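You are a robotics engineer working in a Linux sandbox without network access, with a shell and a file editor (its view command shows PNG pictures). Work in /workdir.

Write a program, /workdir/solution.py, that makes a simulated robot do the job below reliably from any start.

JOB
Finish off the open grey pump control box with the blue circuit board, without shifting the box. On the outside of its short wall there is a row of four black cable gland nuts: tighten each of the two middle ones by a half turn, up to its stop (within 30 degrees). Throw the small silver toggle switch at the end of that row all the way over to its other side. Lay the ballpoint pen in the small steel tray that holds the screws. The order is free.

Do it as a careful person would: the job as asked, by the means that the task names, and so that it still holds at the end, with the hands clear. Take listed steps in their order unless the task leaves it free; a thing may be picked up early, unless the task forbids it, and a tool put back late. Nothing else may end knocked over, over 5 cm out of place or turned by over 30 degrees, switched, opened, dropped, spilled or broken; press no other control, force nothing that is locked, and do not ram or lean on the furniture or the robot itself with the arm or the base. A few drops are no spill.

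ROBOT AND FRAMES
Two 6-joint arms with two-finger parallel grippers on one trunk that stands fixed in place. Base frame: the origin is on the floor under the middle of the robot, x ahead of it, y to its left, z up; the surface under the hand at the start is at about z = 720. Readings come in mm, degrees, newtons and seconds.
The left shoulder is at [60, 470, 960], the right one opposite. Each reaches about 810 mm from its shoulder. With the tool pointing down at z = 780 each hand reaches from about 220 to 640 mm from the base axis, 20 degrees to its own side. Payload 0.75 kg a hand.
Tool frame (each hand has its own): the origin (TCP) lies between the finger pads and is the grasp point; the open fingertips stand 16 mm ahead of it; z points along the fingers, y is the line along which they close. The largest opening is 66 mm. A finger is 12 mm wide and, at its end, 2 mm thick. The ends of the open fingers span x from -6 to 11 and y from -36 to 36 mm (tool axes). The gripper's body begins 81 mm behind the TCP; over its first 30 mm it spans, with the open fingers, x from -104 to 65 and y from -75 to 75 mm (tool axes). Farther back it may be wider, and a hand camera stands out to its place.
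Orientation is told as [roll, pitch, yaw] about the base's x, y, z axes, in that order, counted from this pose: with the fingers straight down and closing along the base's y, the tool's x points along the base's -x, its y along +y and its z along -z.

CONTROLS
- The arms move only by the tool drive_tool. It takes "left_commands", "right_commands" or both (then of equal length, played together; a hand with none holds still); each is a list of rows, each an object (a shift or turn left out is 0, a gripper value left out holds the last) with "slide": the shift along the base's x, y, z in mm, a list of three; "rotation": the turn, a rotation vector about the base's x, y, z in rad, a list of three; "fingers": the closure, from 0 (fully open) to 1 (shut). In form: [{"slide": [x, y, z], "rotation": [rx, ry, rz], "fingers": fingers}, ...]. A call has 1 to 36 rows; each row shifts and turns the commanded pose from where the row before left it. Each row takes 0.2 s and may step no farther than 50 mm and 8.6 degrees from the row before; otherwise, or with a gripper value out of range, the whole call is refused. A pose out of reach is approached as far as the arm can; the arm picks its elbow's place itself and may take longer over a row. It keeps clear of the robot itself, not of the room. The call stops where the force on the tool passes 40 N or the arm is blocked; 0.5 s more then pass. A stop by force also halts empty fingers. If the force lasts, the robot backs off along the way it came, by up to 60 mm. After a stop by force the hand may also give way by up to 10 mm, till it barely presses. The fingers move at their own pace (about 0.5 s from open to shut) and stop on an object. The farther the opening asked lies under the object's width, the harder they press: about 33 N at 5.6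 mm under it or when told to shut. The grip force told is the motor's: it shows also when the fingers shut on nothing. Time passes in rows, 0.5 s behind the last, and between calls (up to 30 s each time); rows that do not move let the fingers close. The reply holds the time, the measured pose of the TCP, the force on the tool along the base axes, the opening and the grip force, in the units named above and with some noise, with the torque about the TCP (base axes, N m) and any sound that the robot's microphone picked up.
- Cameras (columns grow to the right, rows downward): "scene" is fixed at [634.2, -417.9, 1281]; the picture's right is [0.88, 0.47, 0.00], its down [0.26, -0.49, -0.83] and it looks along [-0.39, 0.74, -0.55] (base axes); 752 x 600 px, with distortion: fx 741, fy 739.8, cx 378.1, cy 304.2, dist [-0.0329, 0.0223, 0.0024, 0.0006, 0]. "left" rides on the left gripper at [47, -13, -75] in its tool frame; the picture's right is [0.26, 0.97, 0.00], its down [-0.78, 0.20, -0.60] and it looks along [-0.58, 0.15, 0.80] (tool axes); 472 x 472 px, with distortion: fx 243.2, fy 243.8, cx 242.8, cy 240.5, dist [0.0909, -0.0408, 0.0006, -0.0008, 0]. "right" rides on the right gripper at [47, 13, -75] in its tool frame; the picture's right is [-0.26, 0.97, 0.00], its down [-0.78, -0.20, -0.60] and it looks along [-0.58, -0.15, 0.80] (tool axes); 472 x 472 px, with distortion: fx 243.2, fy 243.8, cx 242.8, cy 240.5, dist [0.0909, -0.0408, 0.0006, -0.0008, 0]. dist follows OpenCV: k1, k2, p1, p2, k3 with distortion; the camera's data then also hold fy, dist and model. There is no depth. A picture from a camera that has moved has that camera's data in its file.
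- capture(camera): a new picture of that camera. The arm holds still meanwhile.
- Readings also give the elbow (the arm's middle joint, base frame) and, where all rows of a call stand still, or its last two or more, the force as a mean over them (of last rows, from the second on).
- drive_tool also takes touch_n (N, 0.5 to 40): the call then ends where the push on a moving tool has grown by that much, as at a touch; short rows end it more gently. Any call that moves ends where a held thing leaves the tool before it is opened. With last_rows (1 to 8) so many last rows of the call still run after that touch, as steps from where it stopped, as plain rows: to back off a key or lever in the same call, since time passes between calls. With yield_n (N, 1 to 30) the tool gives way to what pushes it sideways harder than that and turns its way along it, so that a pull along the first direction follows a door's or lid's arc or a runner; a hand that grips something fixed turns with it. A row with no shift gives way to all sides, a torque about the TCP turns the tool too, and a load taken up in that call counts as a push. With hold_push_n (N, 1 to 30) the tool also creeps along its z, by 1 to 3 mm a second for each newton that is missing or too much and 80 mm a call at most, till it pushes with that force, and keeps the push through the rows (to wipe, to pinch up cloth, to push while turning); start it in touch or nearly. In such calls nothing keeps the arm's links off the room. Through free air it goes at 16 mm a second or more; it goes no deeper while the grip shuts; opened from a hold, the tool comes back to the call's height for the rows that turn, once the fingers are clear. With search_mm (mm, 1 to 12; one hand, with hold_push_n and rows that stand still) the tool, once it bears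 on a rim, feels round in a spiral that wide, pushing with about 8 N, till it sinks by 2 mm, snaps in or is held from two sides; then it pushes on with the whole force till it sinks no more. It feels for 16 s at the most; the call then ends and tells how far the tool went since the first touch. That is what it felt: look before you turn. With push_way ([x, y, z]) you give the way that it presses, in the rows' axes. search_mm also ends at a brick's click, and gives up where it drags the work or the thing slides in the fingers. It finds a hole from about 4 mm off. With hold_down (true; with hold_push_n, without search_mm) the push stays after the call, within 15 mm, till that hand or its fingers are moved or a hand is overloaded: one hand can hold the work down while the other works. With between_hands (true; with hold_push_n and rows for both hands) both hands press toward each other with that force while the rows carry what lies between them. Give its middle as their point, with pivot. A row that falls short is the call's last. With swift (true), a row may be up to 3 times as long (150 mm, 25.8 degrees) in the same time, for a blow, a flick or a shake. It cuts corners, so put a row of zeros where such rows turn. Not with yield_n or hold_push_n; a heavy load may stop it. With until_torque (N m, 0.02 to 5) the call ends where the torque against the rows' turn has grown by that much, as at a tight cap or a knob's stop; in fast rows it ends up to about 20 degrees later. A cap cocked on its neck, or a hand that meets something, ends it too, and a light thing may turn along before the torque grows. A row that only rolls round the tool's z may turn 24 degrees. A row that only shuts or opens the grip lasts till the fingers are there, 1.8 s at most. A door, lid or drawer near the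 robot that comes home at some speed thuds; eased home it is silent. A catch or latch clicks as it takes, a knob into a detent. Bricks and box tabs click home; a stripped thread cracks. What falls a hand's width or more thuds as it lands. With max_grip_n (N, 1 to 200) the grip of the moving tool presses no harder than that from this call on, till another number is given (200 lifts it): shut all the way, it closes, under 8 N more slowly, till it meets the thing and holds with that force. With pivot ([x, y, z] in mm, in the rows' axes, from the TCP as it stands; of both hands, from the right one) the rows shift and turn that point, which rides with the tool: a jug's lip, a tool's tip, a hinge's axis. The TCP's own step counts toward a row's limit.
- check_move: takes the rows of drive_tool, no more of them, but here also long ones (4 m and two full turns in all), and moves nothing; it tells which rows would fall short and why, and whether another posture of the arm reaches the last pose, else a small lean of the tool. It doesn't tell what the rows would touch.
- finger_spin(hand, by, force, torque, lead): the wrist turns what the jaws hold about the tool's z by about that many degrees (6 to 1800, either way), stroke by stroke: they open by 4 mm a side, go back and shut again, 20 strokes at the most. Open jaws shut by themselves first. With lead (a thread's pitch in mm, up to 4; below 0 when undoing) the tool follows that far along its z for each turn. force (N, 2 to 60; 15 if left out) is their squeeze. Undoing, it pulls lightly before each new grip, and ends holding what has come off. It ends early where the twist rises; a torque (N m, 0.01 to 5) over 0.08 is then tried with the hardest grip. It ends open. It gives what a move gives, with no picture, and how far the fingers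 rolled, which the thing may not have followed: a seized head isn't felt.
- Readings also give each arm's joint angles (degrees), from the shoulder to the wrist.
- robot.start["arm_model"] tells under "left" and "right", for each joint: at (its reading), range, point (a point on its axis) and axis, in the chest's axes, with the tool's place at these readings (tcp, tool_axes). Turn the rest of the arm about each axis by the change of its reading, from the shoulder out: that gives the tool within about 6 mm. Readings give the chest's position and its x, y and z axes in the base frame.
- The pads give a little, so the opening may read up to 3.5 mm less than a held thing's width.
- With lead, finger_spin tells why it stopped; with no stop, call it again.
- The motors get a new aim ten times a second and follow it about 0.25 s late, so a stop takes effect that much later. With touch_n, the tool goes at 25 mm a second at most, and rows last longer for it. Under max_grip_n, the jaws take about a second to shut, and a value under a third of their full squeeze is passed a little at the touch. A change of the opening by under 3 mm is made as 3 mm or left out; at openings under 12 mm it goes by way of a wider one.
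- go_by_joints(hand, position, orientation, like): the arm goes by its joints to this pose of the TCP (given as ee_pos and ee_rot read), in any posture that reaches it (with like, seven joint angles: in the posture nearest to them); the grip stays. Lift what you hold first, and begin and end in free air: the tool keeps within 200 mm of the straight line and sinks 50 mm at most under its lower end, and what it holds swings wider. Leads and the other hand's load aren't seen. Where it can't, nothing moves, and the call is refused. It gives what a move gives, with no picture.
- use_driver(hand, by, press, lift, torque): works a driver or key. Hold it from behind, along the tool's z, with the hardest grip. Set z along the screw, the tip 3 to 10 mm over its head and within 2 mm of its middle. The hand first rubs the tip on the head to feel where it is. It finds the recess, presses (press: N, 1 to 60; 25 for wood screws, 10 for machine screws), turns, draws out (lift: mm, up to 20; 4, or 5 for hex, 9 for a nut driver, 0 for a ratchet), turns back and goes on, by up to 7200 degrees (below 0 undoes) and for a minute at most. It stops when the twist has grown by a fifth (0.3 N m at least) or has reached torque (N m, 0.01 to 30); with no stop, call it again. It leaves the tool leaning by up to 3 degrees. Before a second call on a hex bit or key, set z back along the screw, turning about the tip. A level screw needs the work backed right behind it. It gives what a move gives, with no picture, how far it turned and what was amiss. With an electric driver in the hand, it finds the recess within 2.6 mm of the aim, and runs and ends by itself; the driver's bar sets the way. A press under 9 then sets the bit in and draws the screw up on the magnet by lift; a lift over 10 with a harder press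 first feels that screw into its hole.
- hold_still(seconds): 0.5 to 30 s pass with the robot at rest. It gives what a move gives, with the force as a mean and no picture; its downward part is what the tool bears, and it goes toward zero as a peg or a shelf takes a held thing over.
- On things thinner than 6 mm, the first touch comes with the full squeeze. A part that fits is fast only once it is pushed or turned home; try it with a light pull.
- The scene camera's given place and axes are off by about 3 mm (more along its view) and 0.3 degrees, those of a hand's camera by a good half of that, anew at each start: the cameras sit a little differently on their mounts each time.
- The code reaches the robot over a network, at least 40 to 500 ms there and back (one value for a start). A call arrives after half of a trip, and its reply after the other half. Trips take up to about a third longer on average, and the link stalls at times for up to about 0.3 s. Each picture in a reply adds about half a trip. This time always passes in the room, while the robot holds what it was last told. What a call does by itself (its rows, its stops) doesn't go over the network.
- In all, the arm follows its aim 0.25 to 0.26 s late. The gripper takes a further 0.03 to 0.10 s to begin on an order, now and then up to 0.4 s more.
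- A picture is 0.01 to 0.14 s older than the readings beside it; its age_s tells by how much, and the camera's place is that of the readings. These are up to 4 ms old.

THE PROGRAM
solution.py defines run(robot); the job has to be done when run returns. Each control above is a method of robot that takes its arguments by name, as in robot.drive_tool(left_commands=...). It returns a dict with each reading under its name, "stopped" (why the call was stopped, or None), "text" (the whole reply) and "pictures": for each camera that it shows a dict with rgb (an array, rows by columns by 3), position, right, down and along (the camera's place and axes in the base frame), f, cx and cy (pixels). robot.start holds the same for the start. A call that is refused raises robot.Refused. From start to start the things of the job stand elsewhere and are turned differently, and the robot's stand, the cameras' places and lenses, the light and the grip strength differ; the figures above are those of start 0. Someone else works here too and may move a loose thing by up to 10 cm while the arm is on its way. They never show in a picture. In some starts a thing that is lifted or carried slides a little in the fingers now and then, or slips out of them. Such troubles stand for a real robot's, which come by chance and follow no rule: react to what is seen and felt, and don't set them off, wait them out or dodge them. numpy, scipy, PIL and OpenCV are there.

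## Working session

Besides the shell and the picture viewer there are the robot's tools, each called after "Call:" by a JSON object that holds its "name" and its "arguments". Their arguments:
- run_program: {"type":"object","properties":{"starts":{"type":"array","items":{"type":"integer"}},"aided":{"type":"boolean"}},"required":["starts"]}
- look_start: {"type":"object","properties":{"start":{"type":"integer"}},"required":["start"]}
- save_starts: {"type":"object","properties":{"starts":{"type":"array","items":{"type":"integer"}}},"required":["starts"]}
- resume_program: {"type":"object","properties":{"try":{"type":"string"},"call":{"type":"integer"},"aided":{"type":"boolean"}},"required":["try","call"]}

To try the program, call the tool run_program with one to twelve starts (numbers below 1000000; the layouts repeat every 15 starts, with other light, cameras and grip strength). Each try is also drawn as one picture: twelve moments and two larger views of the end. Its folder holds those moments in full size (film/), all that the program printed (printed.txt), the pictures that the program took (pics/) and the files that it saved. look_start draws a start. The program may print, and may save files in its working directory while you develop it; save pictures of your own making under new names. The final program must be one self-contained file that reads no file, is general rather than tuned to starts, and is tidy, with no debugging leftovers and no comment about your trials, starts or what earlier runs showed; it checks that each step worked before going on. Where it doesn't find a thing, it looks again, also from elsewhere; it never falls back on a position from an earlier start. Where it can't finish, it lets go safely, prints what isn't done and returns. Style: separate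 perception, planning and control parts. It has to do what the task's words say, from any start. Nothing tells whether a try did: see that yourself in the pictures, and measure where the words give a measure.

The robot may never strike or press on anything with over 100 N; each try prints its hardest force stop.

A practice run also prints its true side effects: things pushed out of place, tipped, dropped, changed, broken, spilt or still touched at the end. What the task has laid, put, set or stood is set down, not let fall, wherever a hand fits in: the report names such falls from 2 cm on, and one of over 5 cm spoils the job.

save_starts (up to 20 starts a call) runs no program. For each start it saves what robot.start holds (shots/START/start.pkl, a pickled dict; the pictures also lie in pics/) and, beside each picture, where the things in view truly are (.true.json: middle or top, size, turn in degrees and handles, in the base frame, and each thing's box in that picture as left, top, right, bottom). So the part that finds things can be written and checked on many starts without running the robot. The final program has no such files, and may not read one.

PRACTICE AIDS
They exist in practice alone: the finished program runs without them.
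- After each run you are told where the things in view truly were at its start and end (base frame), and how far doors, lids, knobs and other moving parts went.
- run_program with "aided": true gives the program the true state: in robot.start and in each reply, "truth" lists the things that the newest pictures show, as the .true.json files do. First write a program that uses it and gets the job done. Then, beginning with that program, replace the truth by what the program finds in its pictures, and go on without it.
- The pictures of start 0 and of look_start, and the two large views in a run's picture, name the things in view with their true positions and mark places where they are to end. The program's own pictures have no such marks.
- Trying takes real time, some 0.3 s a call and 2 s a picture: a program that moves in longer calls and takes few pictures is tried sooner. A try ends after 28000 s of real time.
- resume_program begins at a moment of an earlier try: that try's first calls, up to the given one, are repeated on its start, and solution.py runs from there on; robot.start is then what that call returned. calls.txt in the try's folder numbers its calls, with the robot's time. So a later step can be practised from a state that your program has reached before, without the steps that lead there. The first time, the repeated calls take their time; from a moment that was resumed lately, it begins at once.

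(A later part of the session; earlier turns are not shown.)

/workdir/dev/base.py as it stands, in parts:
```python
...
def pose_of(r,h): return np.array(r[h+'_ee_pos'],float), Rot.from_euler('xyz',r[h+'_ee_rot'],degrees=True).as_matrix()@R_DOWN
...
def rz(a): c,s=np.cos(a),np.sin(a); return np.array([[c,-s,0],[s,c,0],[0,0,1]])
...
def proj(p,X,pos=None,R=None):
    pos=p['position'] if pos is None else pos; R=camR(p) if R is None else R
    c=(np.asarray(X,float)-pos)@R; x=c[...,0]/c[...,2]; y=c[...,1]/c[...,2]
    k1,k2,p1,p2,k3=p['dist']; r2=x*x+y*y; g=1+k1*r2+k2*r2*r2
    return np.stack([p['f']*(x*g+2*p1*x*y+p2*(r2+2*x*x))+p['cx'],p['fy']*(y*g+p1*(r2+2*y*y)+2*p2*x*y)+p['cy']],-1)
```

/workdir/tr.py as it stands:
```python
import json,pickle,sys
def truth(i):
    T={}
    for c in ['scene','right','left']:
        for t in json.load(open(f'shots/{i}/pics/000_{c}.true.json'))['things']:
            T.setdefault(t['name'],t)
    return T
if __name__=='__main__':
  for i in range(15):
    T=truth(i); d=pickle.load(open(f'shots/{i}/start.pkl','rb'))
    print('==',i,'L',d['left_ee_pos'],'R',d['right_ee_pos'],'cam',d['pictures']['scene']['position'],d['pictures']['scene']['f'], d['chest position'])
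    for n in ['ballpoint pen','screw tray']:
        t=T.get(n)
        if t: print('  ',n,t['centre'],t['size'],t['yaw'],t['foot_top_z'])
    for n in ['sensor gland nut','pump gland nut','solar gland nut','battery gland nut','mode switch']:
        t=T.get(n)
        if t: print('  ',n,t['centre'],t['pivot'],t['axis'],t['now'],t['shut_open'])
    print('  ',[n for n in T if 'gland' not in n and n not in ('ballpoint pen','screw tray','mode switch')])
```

```bash
cd /workdir; cat > t2.py <<'E'
import sys; sys.path.insert(0,'dev')
from base import *
np.set_printoptions(suppress=True,precision=2,linewidth=200)
for d in ['003_start9','003_start14']:
    log,pics=pickle.load(open(f'runs/{d}/log.pkl','rb'))
    print(d)
    for k,(qc,q,F,Tq) in enumerate(log):
        if d.endswith('14') and (k<22 or k>32 and k<45) or k<9: print(k,np.degrees(q).round(0),np.degrees(qc-q),F,Tq)
    ims=[p['rgb'][:,:,::-1] for p in pics if p['cam']!='scene']
    print(len(ims))
    cv2.imwrite(f'v/{d}.png',np.vstack([np.hstack(ims[k:k+4]) for k in (0,4,8)]))
E
python3 t2.py
```

```text
003_start9
0 [ 71.  38.  66. -41.  75.  93.] [ 0.01  0.84 -1.69 -0.08  0.2   0.02] [-6.0, -20.8, -1.0] [-0.24, 0.14, -0.25]
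1 [ 75.  42.  69. -38.  79.  97.] [-0.13  0.87 -0.82  0.82  0.63 -0.17] [1.8, 3.4, 4.4] [0.23, -0.13, 0.31]
2 [ 75.  42.  69. -38.  79.  97.] [-0.13  0.86 -0.97  0.84  0.72 -0.2 ] [2.9, 2.6, 4.3] [0.27, -0.08, 0.28]
3 [ 67.  37.  62. -45.  71.  89.] [-0.27 -2.02 -1.31  0.16  0.18 -0.2 ] [-0.4, -0.6, -6.9] [-0.25, 0.21, -0.27]
4 [ 67.  37.  61. -45.  71.  90.] [-0.24 -1.98 -1.25  0.25  0.3  -0.27] [-0.5, 0.7, -8.1] [-0.33, 0.06, -0.32]
5 [ 75.  42.  69. -38.  79.  98.] [-0.13  0.85 -0.83  0.71  0.71 -0.23] [1.0, 1.8, 3.9] [0.29, -0.09, 0.29]
6 [ 75.  42.  69. -38.  79.  98.] [-0.19  0.78 -1.    0.7   0.48 -0.26] [1.1, -0.6, 3.8] [0.28, -0.08, 0.26]
7 [ 67.  37.  61. -45.  72.  89.] [-0.32 -2.19 -0.93  0.21 -0.03 -0.02] [-1.3, -0.5, -7.6] [-0.25, 0.22, -0.3]
8 [ 67.  37.  61. -45.  72.  89.] [-0.29 -2.12 -0.82  0.29 -0.04 -0.1 ] [-0.7, -2.2, -7.3] [-0.05, 0.13, -0.1]
17
003_start14
0 [ 60.  23.  91. -43.  45.  74.] [ 0.2   0.6  -0.4   0.33  0.17 -0.36] [0.2, -0.8, 5.3] [0.16, 0.15, 0.18]
1 [ 64.  27.  95. -39.  48.  78.] [ 0.27  1.   -0.89  0.89  1.11 -0.25] [1.5, -0.3, 3.9] [-0.24, -0.1, -0.21]
2 [ 64.  27.  95. -39.  49.  78.] [ 0.16  0.94 -0.88  0.7   0.9  -0.31] [1.1, 0.0, 5.0] [-0.2, -0.1, -0.27]
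3 [ 57.  21.  88. -46.  41.  70.] [-0.07 -1.78 -1.27  0.06  0.64 -0.3 ] [1.3, -2.9, -6.9] [0.15, 0.18, 0.26]
4 [ 57.  21.  88. -47.  41.  70.] [-0.1  -1.69 -1.2   0.09  0.54 -0.27] [1.6, -3.3, -6.4] [0.09, 0.1, 0.19]
5 [ 64.  27.  95. -40.  49.  78.] [ 0.    0.99 -0.81  1.08  0.7  -0.49] [2.8, -0.3, 3.9] [-0.21, -0.07, -0.26]
6 [ 65.  27.  95. -40.  49.  78.] [-0.05  0.95 -0.96  1.11  0.65 -0.55] [0.4, 3.9, 4.0] [-0.19, -0.09, -0.23]
7 [ 57.  21.  88. -47.  41.  69.] [-0.03 -1.68 -1.25  0.09  0.58  0.09] [-0.2, -2.5, -7.1] [0.14, 0.1, 0.23]
8 [ 56.  21.  87. -47.  41.  69.] [ 0.01 -1.69 -1.1   0.1   0.55  0.18] [1.5, -4.7, -7.6] [0.18, 0.07, 0.23]
9 [ 56.  21.  87. -46.  41.  69.] [ 0.31 -1.37 -0.77  0.16  0.93  0.28] [2.8, -4.6, -4.8] [-0.22, -0.13, -0.18]
10 [ 57.  21.  87. -47.  41.  71.] [ 0.12 -1.07 -0.51  0.94  0.85 -0.85] [8.2, -11.1, 0.7] [-0.23, 0.07, -0.2]
11 [ 57.  21.  88. -46.  42.  71.] [ 0.17 -0.72 -0.46  0.47  0.7  -0.35] [5.0, -6.6, -0.4] [-0.18, -0.15, -0.2]
12 [ 58.  21.  88. -46.  42.  71.] [ 0.15 -0.44 -0.59  0.78  0.83 -0.65] [5.9, -6.6, 1.5] [-0.16, 0.09, -0.09]
13 [ 58.  21.  88. -46.  42.  71.] [ 0.17 -0.14 -0.5   0.63  0.66 -0.47] [5.0, -4.4, 2.2] [-0.18, -0.16, -0.24]
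14 [ 58.  21.  89. -45.  42.  72.] [ 0.26  0.16 -0.61  0.67  0.85 -0.36] [4.3, -2.5, 3.0] [-0.13, -0.12, -0.21]
15 [ 58.  21.  89. -45.  43.  72.] [ 0.16  0.45 -0.63  0.87  0.91 -0.44] [2.3, -0.8, 3.9] [-0.23, 0.01, -0.19]
16 [ 59.  21.  89. -45.  43.  72.] [ 0.27  0.79 -0.63  0.51  0.97 -0.22] [0.9, 0.1, 4.4] [-0.21, -0.17, -0.22]
17 [ 59.  22.  90. -45.  43.  73.] [ 0.17  0.81 -0.86  0.93  0.93 -0.5 ] [1.5, -0.7, 4.8] [-0.2, -0.03, -0.18]
18 [ 59.  22.  90. -44.  44.  73.] [ 0.25  0.79 -0.74  0.7   0.89 -0.16] [0.6, 0.1, 3.7] [-0.2, -0.11, -0.19]
19 [ 60.  22.  91. -44.  44.  73.] [ 0.25  1.01 -1.09  0.73  1.15 -0.33] [1.2, 0.0, 5.3] [0.04, -0.06, -0.08]
20 [ 60.  22.  91. -44.  44.  74.] [ 0.14  0.93 -1.01  1.05  1.13 -0.73] [1.1, 1.3, 4.1] [-0.19, -0.06, -0.2]
21 [ 60.  22.  91. -44.  44.  73.] [-0.12  0.51 -1.31  0.52  0.57 -0.45] [-4.3, 5.7, 0.7] [0.11, 0.12, 0.21]
33 [ 49.  49.  49. -13.  67.  40.] [-0.2   1.09 -2.39  0.33  1.5  -0.38] [-18.3, 20.3, -1.0] [-0.13, -0.24, -0.02]
34 [ 48.  54.  46. -13.  64.  40.] [-0.15  1.46 -3.26  0.2   1.48 -0.39] [-16.6, 18.3, 1.8] [0.29, 0.15, 0.09]
35 [ 47.  58.  43. -13.  63.  39.] [-0.14  1.75 -3.85  0.27  1.75 -0.56] [-19.3, 19.3, 2.2] [0.31, 0.19, 0.05]
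36 [ 53.  40.  77. -34.  43.  62.] [ 0.25 -1.82 -0.87  0.11  0.57 -0.04] [12.8, -17.7, -6.2] [0.17, 0.12, 0.16]
37 [ 52.  44.  72. -34.  40.  61.] [-0.1   1.06 -2.17  0.18  0.93 -0.29] [-11.0, 13.7, 3.9] [0.18, 0.15, 0.22]
38 [ 51.  49.  68. -34.  40.  60.] [-0.02  1.11 -2.48  0.61  1.07 -0.48] [-12.7, 13.9, 3.7] [0.29, 0.05, 0.11]
39 [ 59.  38.  93. -73.  35. 104.] [ 0.26 -1.81 -0.73  0.8   0.35 -0.69] [9.2, -14.1, -8.0] [0.15, -0.01, 0.26]
40 [ 56.  43.  87. -75.  33. 103.] [-0.    0.84 -1.86  1.4   0.55 -1.58] [-8.0, 11.1, 5.2] [0.09, 0.0, 0.32]
41 [ 54.  47.  82. -75.  32. 102.] [-0.06  0.93 -2.16  1.94  0.58 -1.99] [-9.1, 11.4, 6.2] [0.2, -0.12, 0.18]
42 [ 50.  43.  94. -87.  28. 113.] [-0.15 -1.78 -1.06  2.46  0.29 -2.21] [8.9, -12.8, -10.3] [0.12, -0.07, 0.25]
43 [ 59.  52.  71. -65.  38.  94.] [ 0.24  1.19 -2.85  2.07  1.22 -1.88] [-8.8, 16.1, 6.0] [-0.18, -0.02, -0.25]
44 [ 61.  37.  92. -70.  38. 102.] [ 0.23 -1.86 -0.61  0.98  0.25 -0.66] [7.6, -15.1, -8.0] [0.15, -0.01, 0.25]
17
```

View /workdir/v/003_start14.png

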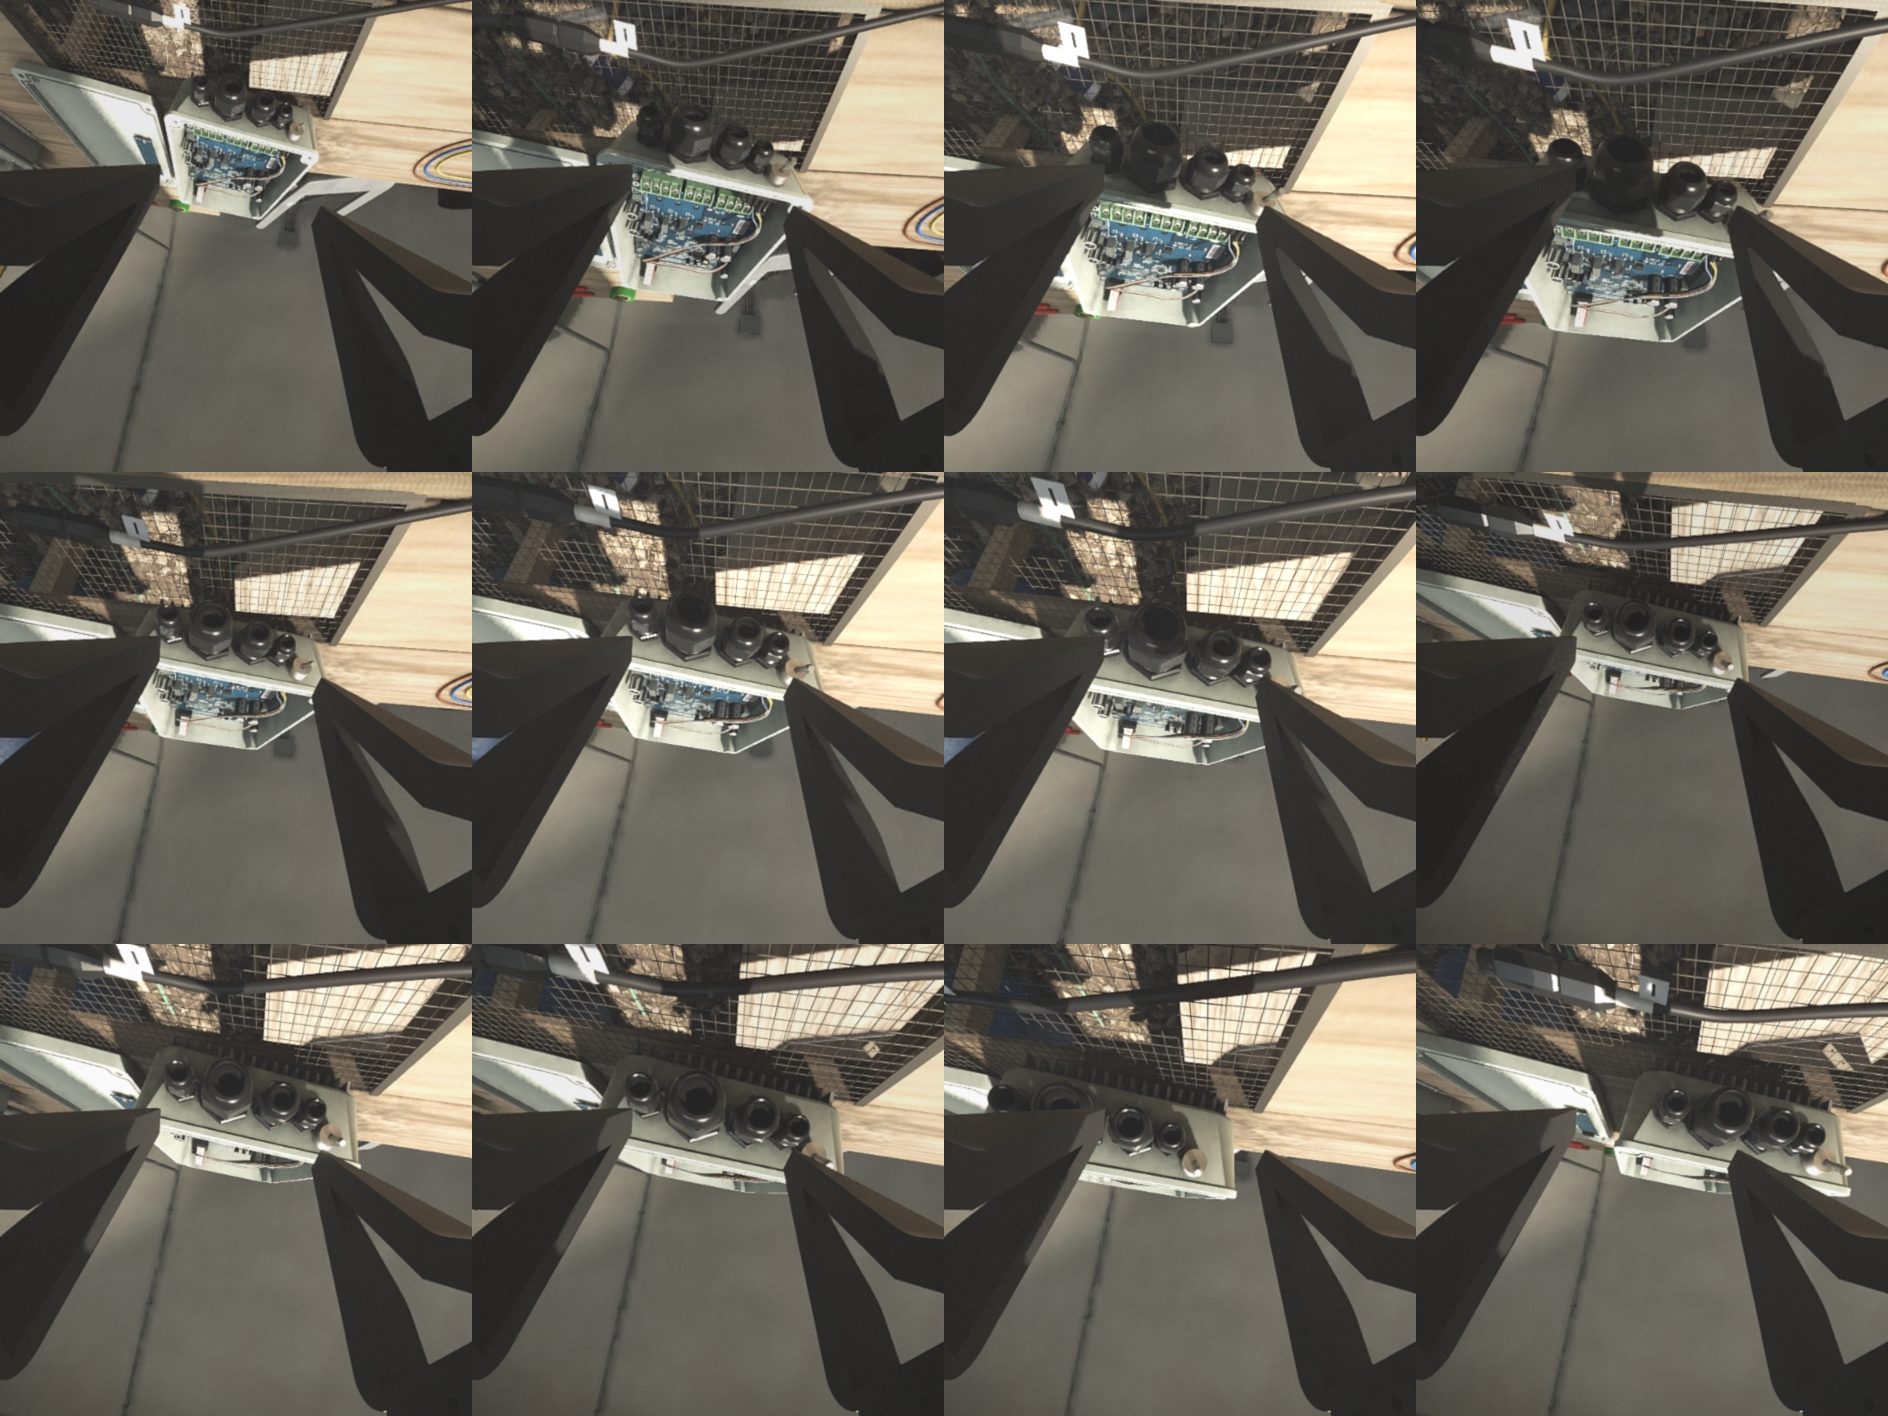

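```bash
cd /workdir; cat > t3.py <<'E'
import sys; sys.path.insert(0,'dev')
from base import *
out=[]
for d in ['003_start9','003_start14']:
    log,pics=pickle.load(open(f'runs/{d}/log.pkl','rb'))
    P=[p for p in pics if p['cam']!='scene']
    row=[]
    for k in (2,9):
        p=P[k]; t=[t for t in p['truth'] if t['name']=='solar gland nut'][0]; b=t['box']; cx,cy=(b[0]+b[2])//2-20,(b[1]+b[3])//2
        im=(255*(p['rgb'][cy-70:cy+70,cx-120:cx+120,::-1]/255.)**0.6).astype(np.uint8)
        im=cv2.resize(im,None,fx=4,fy=4,interpolation=cv2.INTER_CUBIC)[::-1,::-1]
        row.append(im)
        print([(t['name'][:5],t.get('box')) for t in p['truth'] if 'gland' in t['name'] or 'switch' in t['name']])
    out.append(np.hstack(row))
cv2.imwrite('v/a.png',np.vstack(out))
E
python3 t3.py
```

```text
Traceback (most recent call last):
  File "/workdir/t3.py", line 9, in <module>
    p=P[k]; t=[t for t in p['truth'] if t['name']=='solar gland nut'][0]; b=t['box']; cx,cy=(b[0]+b[2])//2-20,(b[1]+b[3])//2
                                                                            ~^^^^^^^
KeyError: 'box'
```

View /workdir/v/a.png

```text
The path /workdir/v/a.png does not exist. Please provide a valid path.
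```

```bash
cd /workdir; ls runs/003_start14/pics | head -8; cat > t3.py <<'E'
import sys; sys.path.insert(0,'dev')
from base import *
out=[]
for d in ['003_start9','003_start14']:
    log,pics=pickle.load(open(f'runs/{d}/log.pkl','rb'))
    P=[p for p in pics if p['cam']!='scene']
    row=[]
    for k in (2,9):
        p=P[k]; cx,cy=(255,160) if d.endswith('14') else (250,165)
        im=(255*(p['rgb'][cy-70:cy+70,cx-120:cx+120,::-1]/255.)**0.6).astype(np.uint8)
        im=cv2.resize(im,None,fx=4,fy=4,interpolation=cv2.INTER_CUBIC)[::-1,::-1]
        row.append(im)
    out.append(np.hstack(row))
cv2.imwrite('v/a.png',np.vstack(out))
E
python3 t3.py
```

```text
000_left.json
000_left.png
000_right.json
000_right.png
000_scene.json
000_scene.png
002_left.json
002_left.png
```

View /workdir/v/a.png

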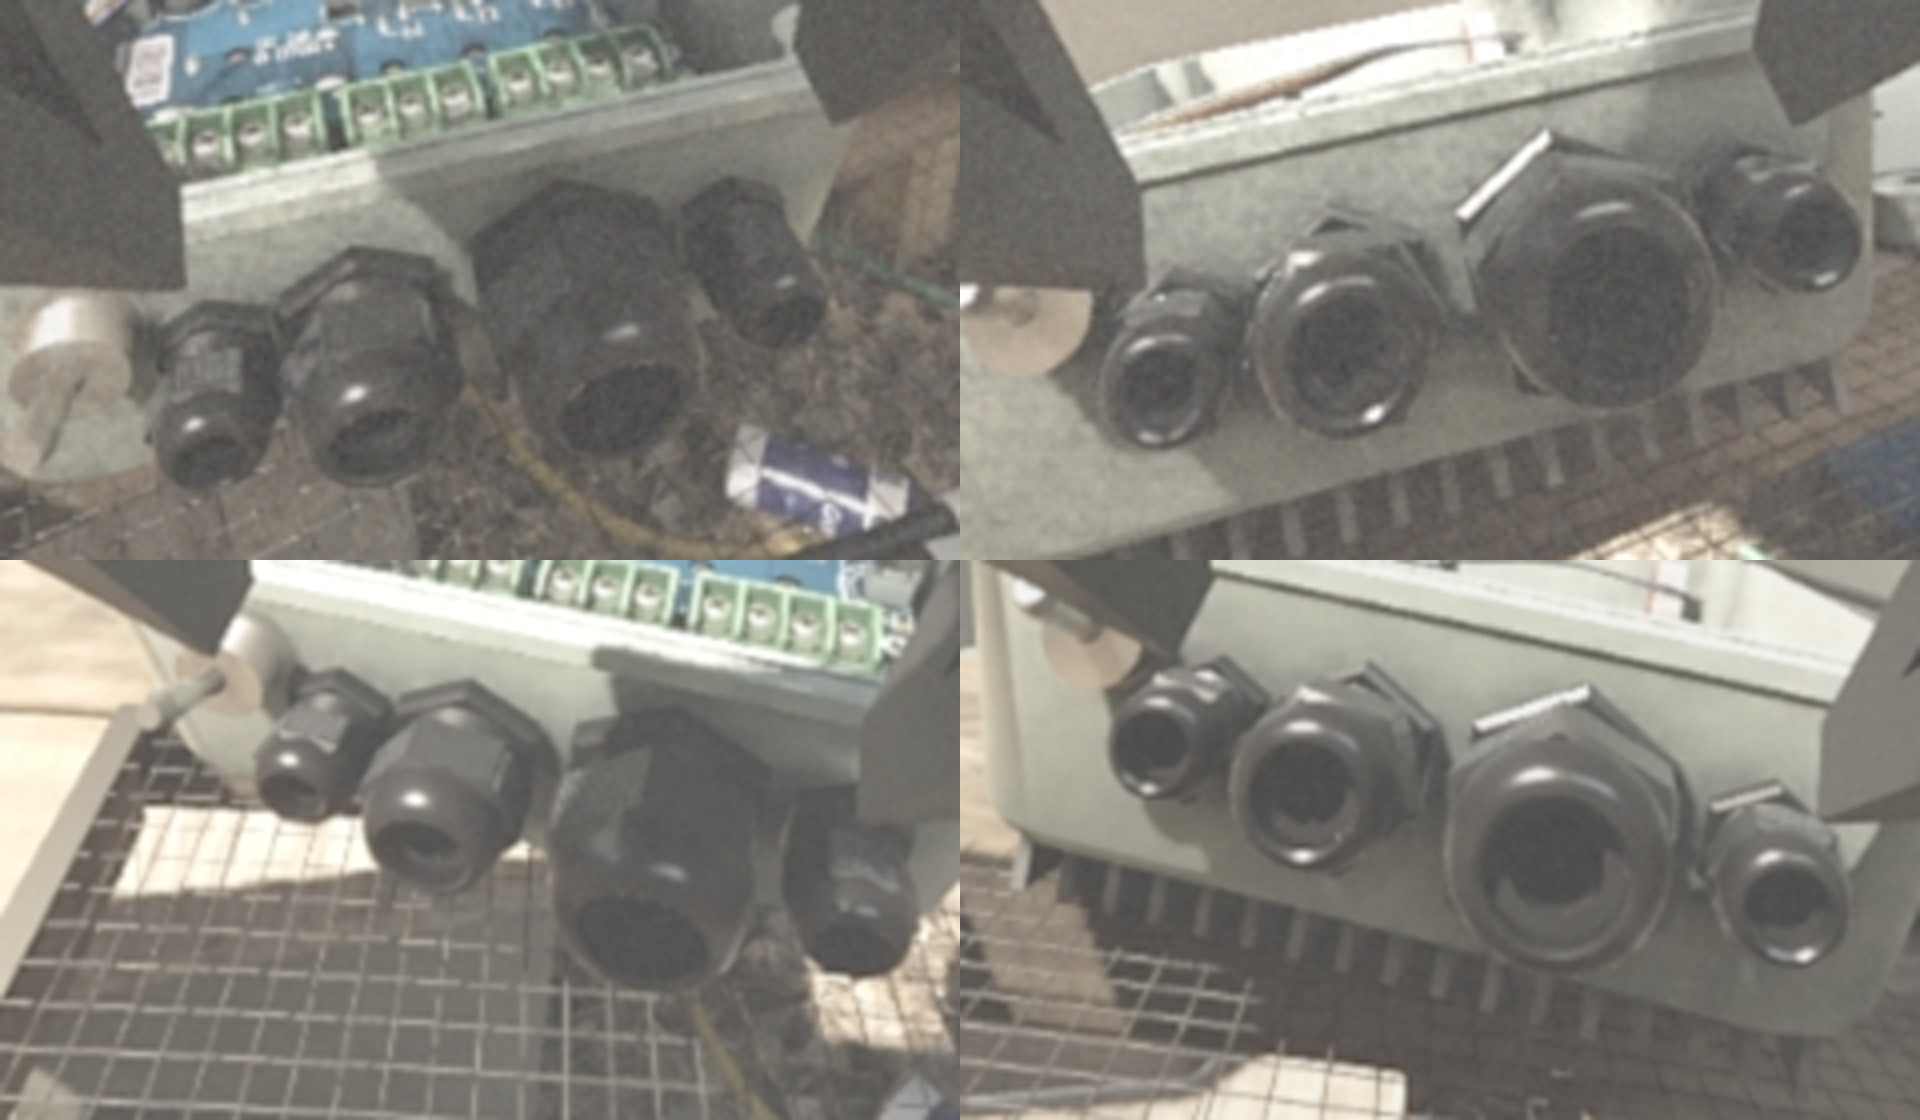

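```bash
cd /workdir; cat > dev/util.py <<'E'
import sys,json,glob; sys.path.insert(0,'/workdir/dev'); sys.path.insert(0,'/workdir')
from base import *
from tr import truth
np.set_printoptions(suppress=True,precision=2,linewidth=200)
def true_box(i):
    T=truth(i%15); t=T['pump gland nut']; yaw=np.degrees(np.arctan2(t['axis'][1],t['axis'][0])); yaw=round((yaw+12)/45)*45-12
    return np.array(t['pivot']),rz(np.radians(yaw))
def start(i): return pickle.load(open(f'/workdir/shots/{i}/start.pkl','rb'))
def samp(p,X,**k):
    U=proj(p,X,**k).astype(np.float32)
    return cv2.remap(p['rgb'],U[...,0],U[...,1],cv2.INTER_CUBIC)
def grid(ims,n):
    ims=list(ims)
    while len(ims)%n: ims.append(ims[0]*0)
    return np.vstack([np.hstack(ims[k:k+n]) for k in range(0,len(ims),n)])
E
cat > t4.py <<'E'
from dev.util import *
acc={}
for i in range(15):
    o,B=true_box(i)
    for n,t in truth(i).items():
        if 'pivot' in t:
            acc.setdefault(n,[]).append(np.r_[(t['centre']-o)@B,(t['handles'][0]-o)@B,(t['pivot']-o)@B])
for n,v in acc.items(): print(n,len(v),np.mean(v,0).round(1))
ims=[]
for i in (1,5,9,4,12,6):
    o,B=true_box(i); p=start(i)['pictures']['scene']
    X,Y=np.meshgrid(np.arange(300,-60,-.5),np.arange(140,-90,-.5),indexing='ij')
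    im=samp(p,np.stack([X,Y,X*0+31],-1)@B.T+o)[:,:,::-1].copy()
    for x in range(-50,300,50):
        for y in range(-50,140,50): cv2.drawMarker(im,((140-y)*2,(300-x)*2),(0,0,255),0,8)
    ims.append(im)
cv2.imwrite('v/a.png',grid(ims,3))
E
python3 t4.py
```

```text
Traceback (most recent call last):
  File "/workdir/t4.py", line 7, in <module>
    acc.setdefault(n,[]).append(np.r_[(t['centre']-o)@B,(t['handles'][0]-o)@B,(t['pivot']-o)@B])
                                                         ~^^^^^^^^^^^
KeyError: 'handles'
```

View /workdir/v/a.png

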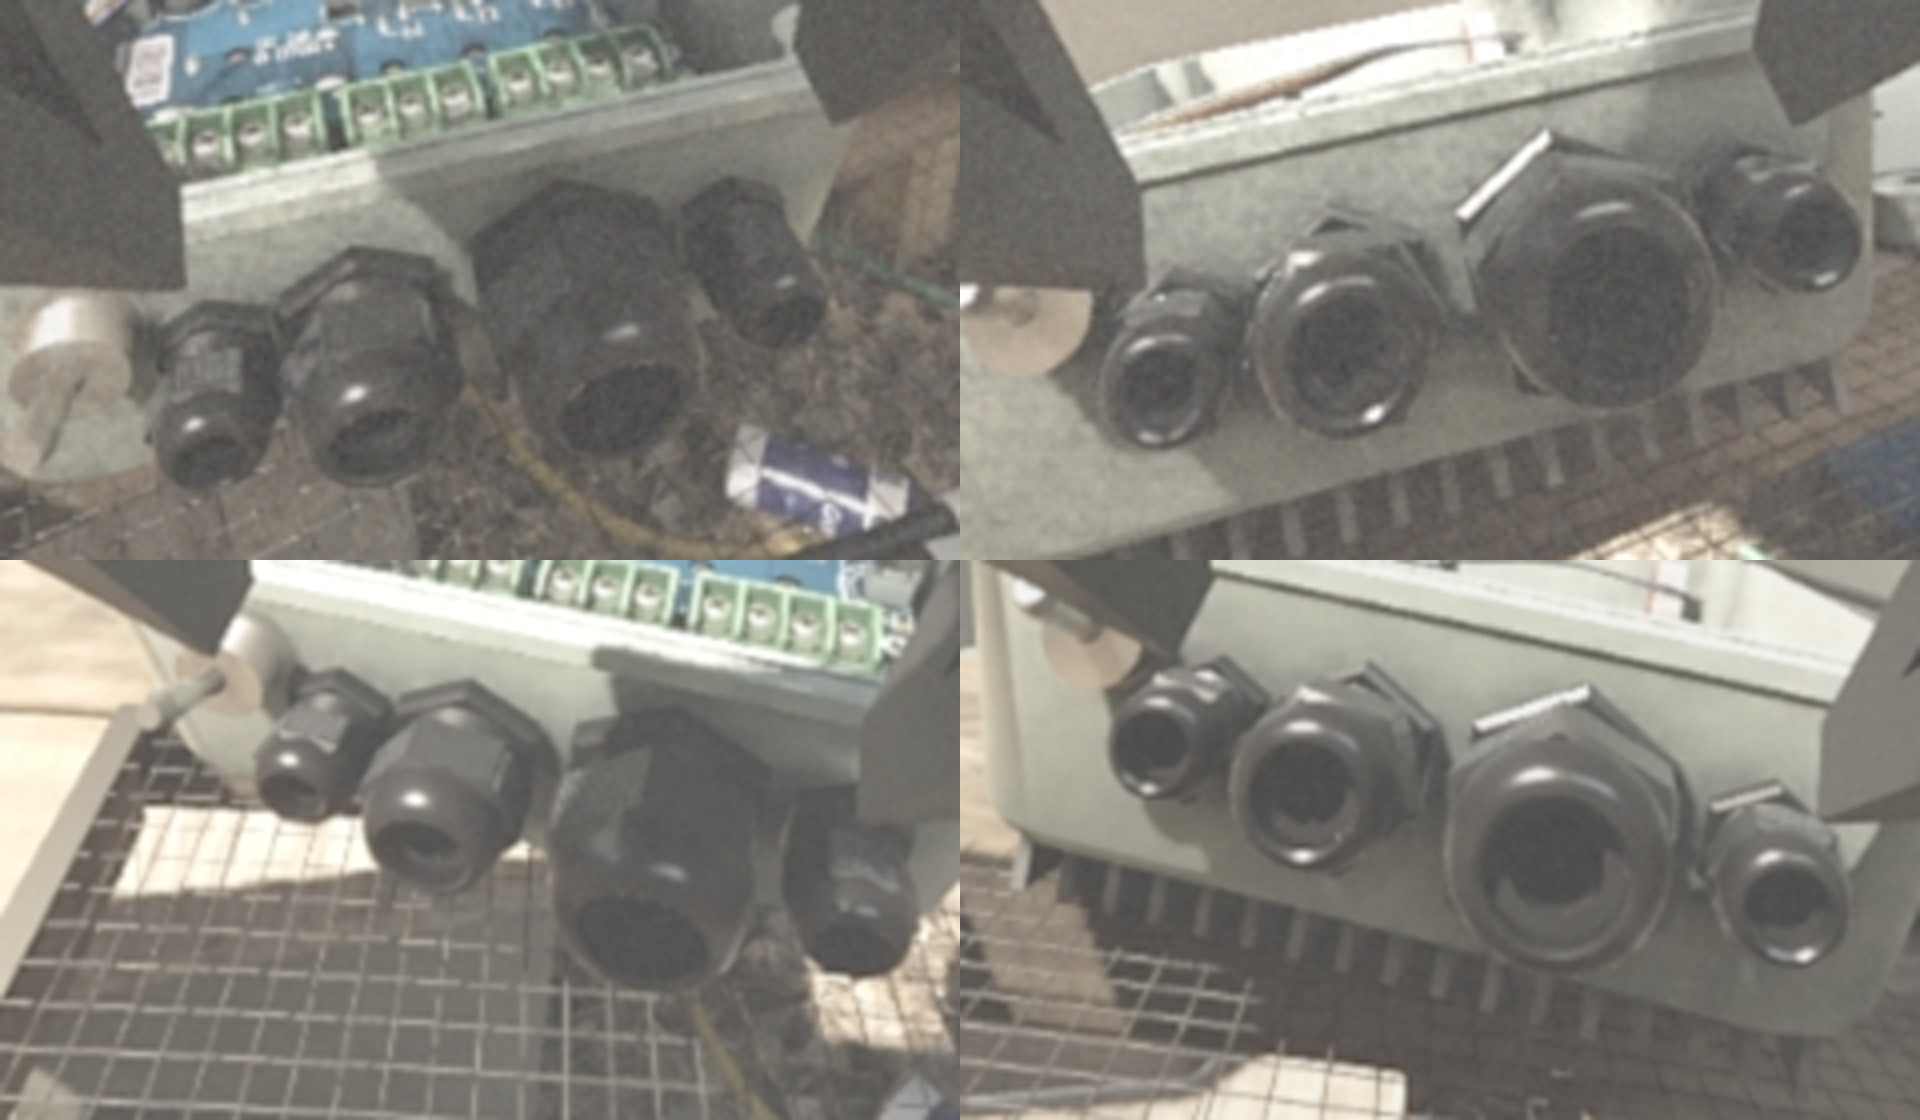

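```bash
cd /workdir; rm v/a.png; sed -i "s/if 'pivot' in t:/if 'pivot' in t:\n            t.setdefault('handles',[t['centre']])/" t4.py; python3 t4.py
```

```text
pump gland nut 15 [-20.4   0.1   0.  -17.4   0.4   0.    0.    0.    0. ]
solar gland nut 15 [-18.   36.1   0.  -15.7  36.    0.   -0.4  35.8   0. ]
mode switch 15 [-22.9  79.   17.  -26.9  79.1  19.  -10.5  78.7  11. ]
sensor gland nut 13 [-16.8 -31.2   0.  -14.9 -30.8   0.   -0.5 -30.8   0. ]
battery gland nut 13 [-15.9  61.    0.  -13.9  60.5   0.   -0.5  60.6   0. ]
B+ terminal screw 3 [54.9 74.  -1.  54.9 74.  -1.  54.9 74.  -3. ]
TANK terminal screw 4 [ 54.2 -33.6  -1.   54.2 -33.6  -1.   54.2 -33.6  -3. ]
COM2 terminal screw 3 [ 54.3 -24.4  -1.   54.3 -24.4  -1.   54.3 -24.4  -3. ]
B- terminal screw 2 [55.  64.1 -1.  55.  64.1 -1.  55.  64.1 -3. ]
P+ terminal screw 1 [55.6 54.5 -1.  55.6 54.5 -1.  55.6 54.5 -3. ]
P- terminal screw 1 [55.5 45.  -1.  55.5 45.  -1.  55.5 45.  -3. ]
U terminal screw 1 [53.7 29.5 -1.  53.7 29.5 -1.  53.7 29.5 -3. ]
speed knob 3 [ 91.5 -46.2   6.   91.5 -46.2   9.   91.5 -46.2 -14. ]
COM1 terminal screw 1 [ 53.7 -14.6  -1.   53.7 -14.6  -1.   53.7 -14.6  -3. ]
timer knob 1 [124.  -45.9   6.  124.  -45.9   9.  124.  -45.9 -14. ]
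V terminal screw 1 [53.1 19.5 -1.  53.1 19.5 -1.  53.1 19.5 -3. ]
```

View /workdir/v/a.png

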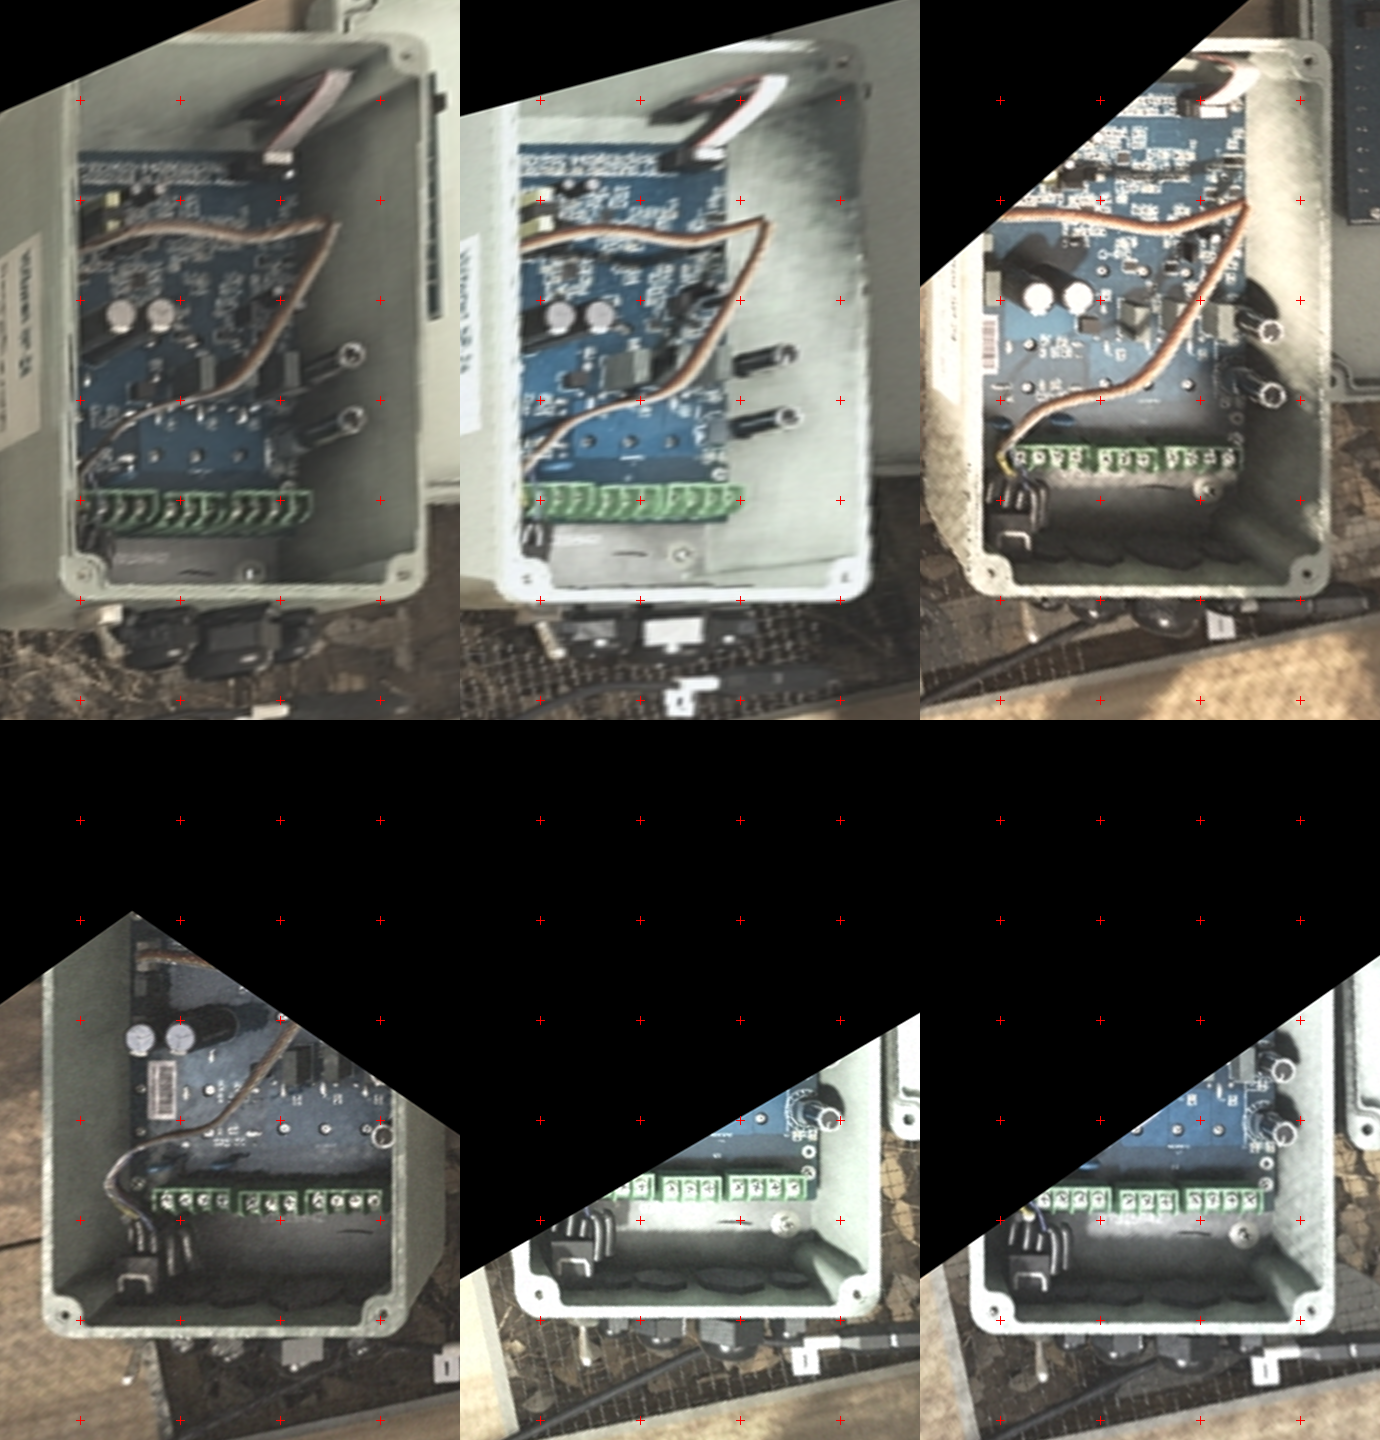

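```bash
cd /workdir; cat > t5.py <<'E'
from dev.util import *
ims=[]
for d in ['003_start9','003_start14']:
    log,pics=pickle.load(open(f'runs/{d}/log.pkl','rb'))
    P=[p for p in pics if p['cam']!='scene']
    for k in (12,14,16):
        im=(255*(P[k]['rgb'][:,:,::-1]/255.)**0.55).astype(np.uint8)
        ims.append(im)
    s=pics[-1]; u=proj(s,s['pose'][0]-s['pose'][1][:,2]*50).astype(int)
    ims.append(cv2.resize((255*(s['rgb'][u[1]-100:u[1]+100,u[0]-100:u[0]+100,::-1]/255.)**0.55).astype(np.uint8),(472,472),interpolation=cv2.INTER_CUBIC))
cv2.imwrite('v/a.png',grid(ims,4))
ims=[]
for i in range(15):
    d=start(i); p=d['pictures']['right']; P,R=pose_of(d,'right')
    im=cv2.resize((255*(p['rgb'][145:245,130:360,::-1]/255.)**0.55).astype(np.uint8),None,fx=2,fy=2,interpolation=cv2.INTER_CUBIC)
    for y in (-33,33):
        for x in (-6,6):
            u=(proj(p,P+R@[x,y,16])-[130,145]+.5)*2-.5
            cv2.drawMarker(im,tuple(u.round().astype(int).tolist()),(0,0,255),0,6)
    ims.append(im)
cv2.imwrite('v/b.png',grid(ims,3))
E
python3 t5.py
```

```text
(no output)
```

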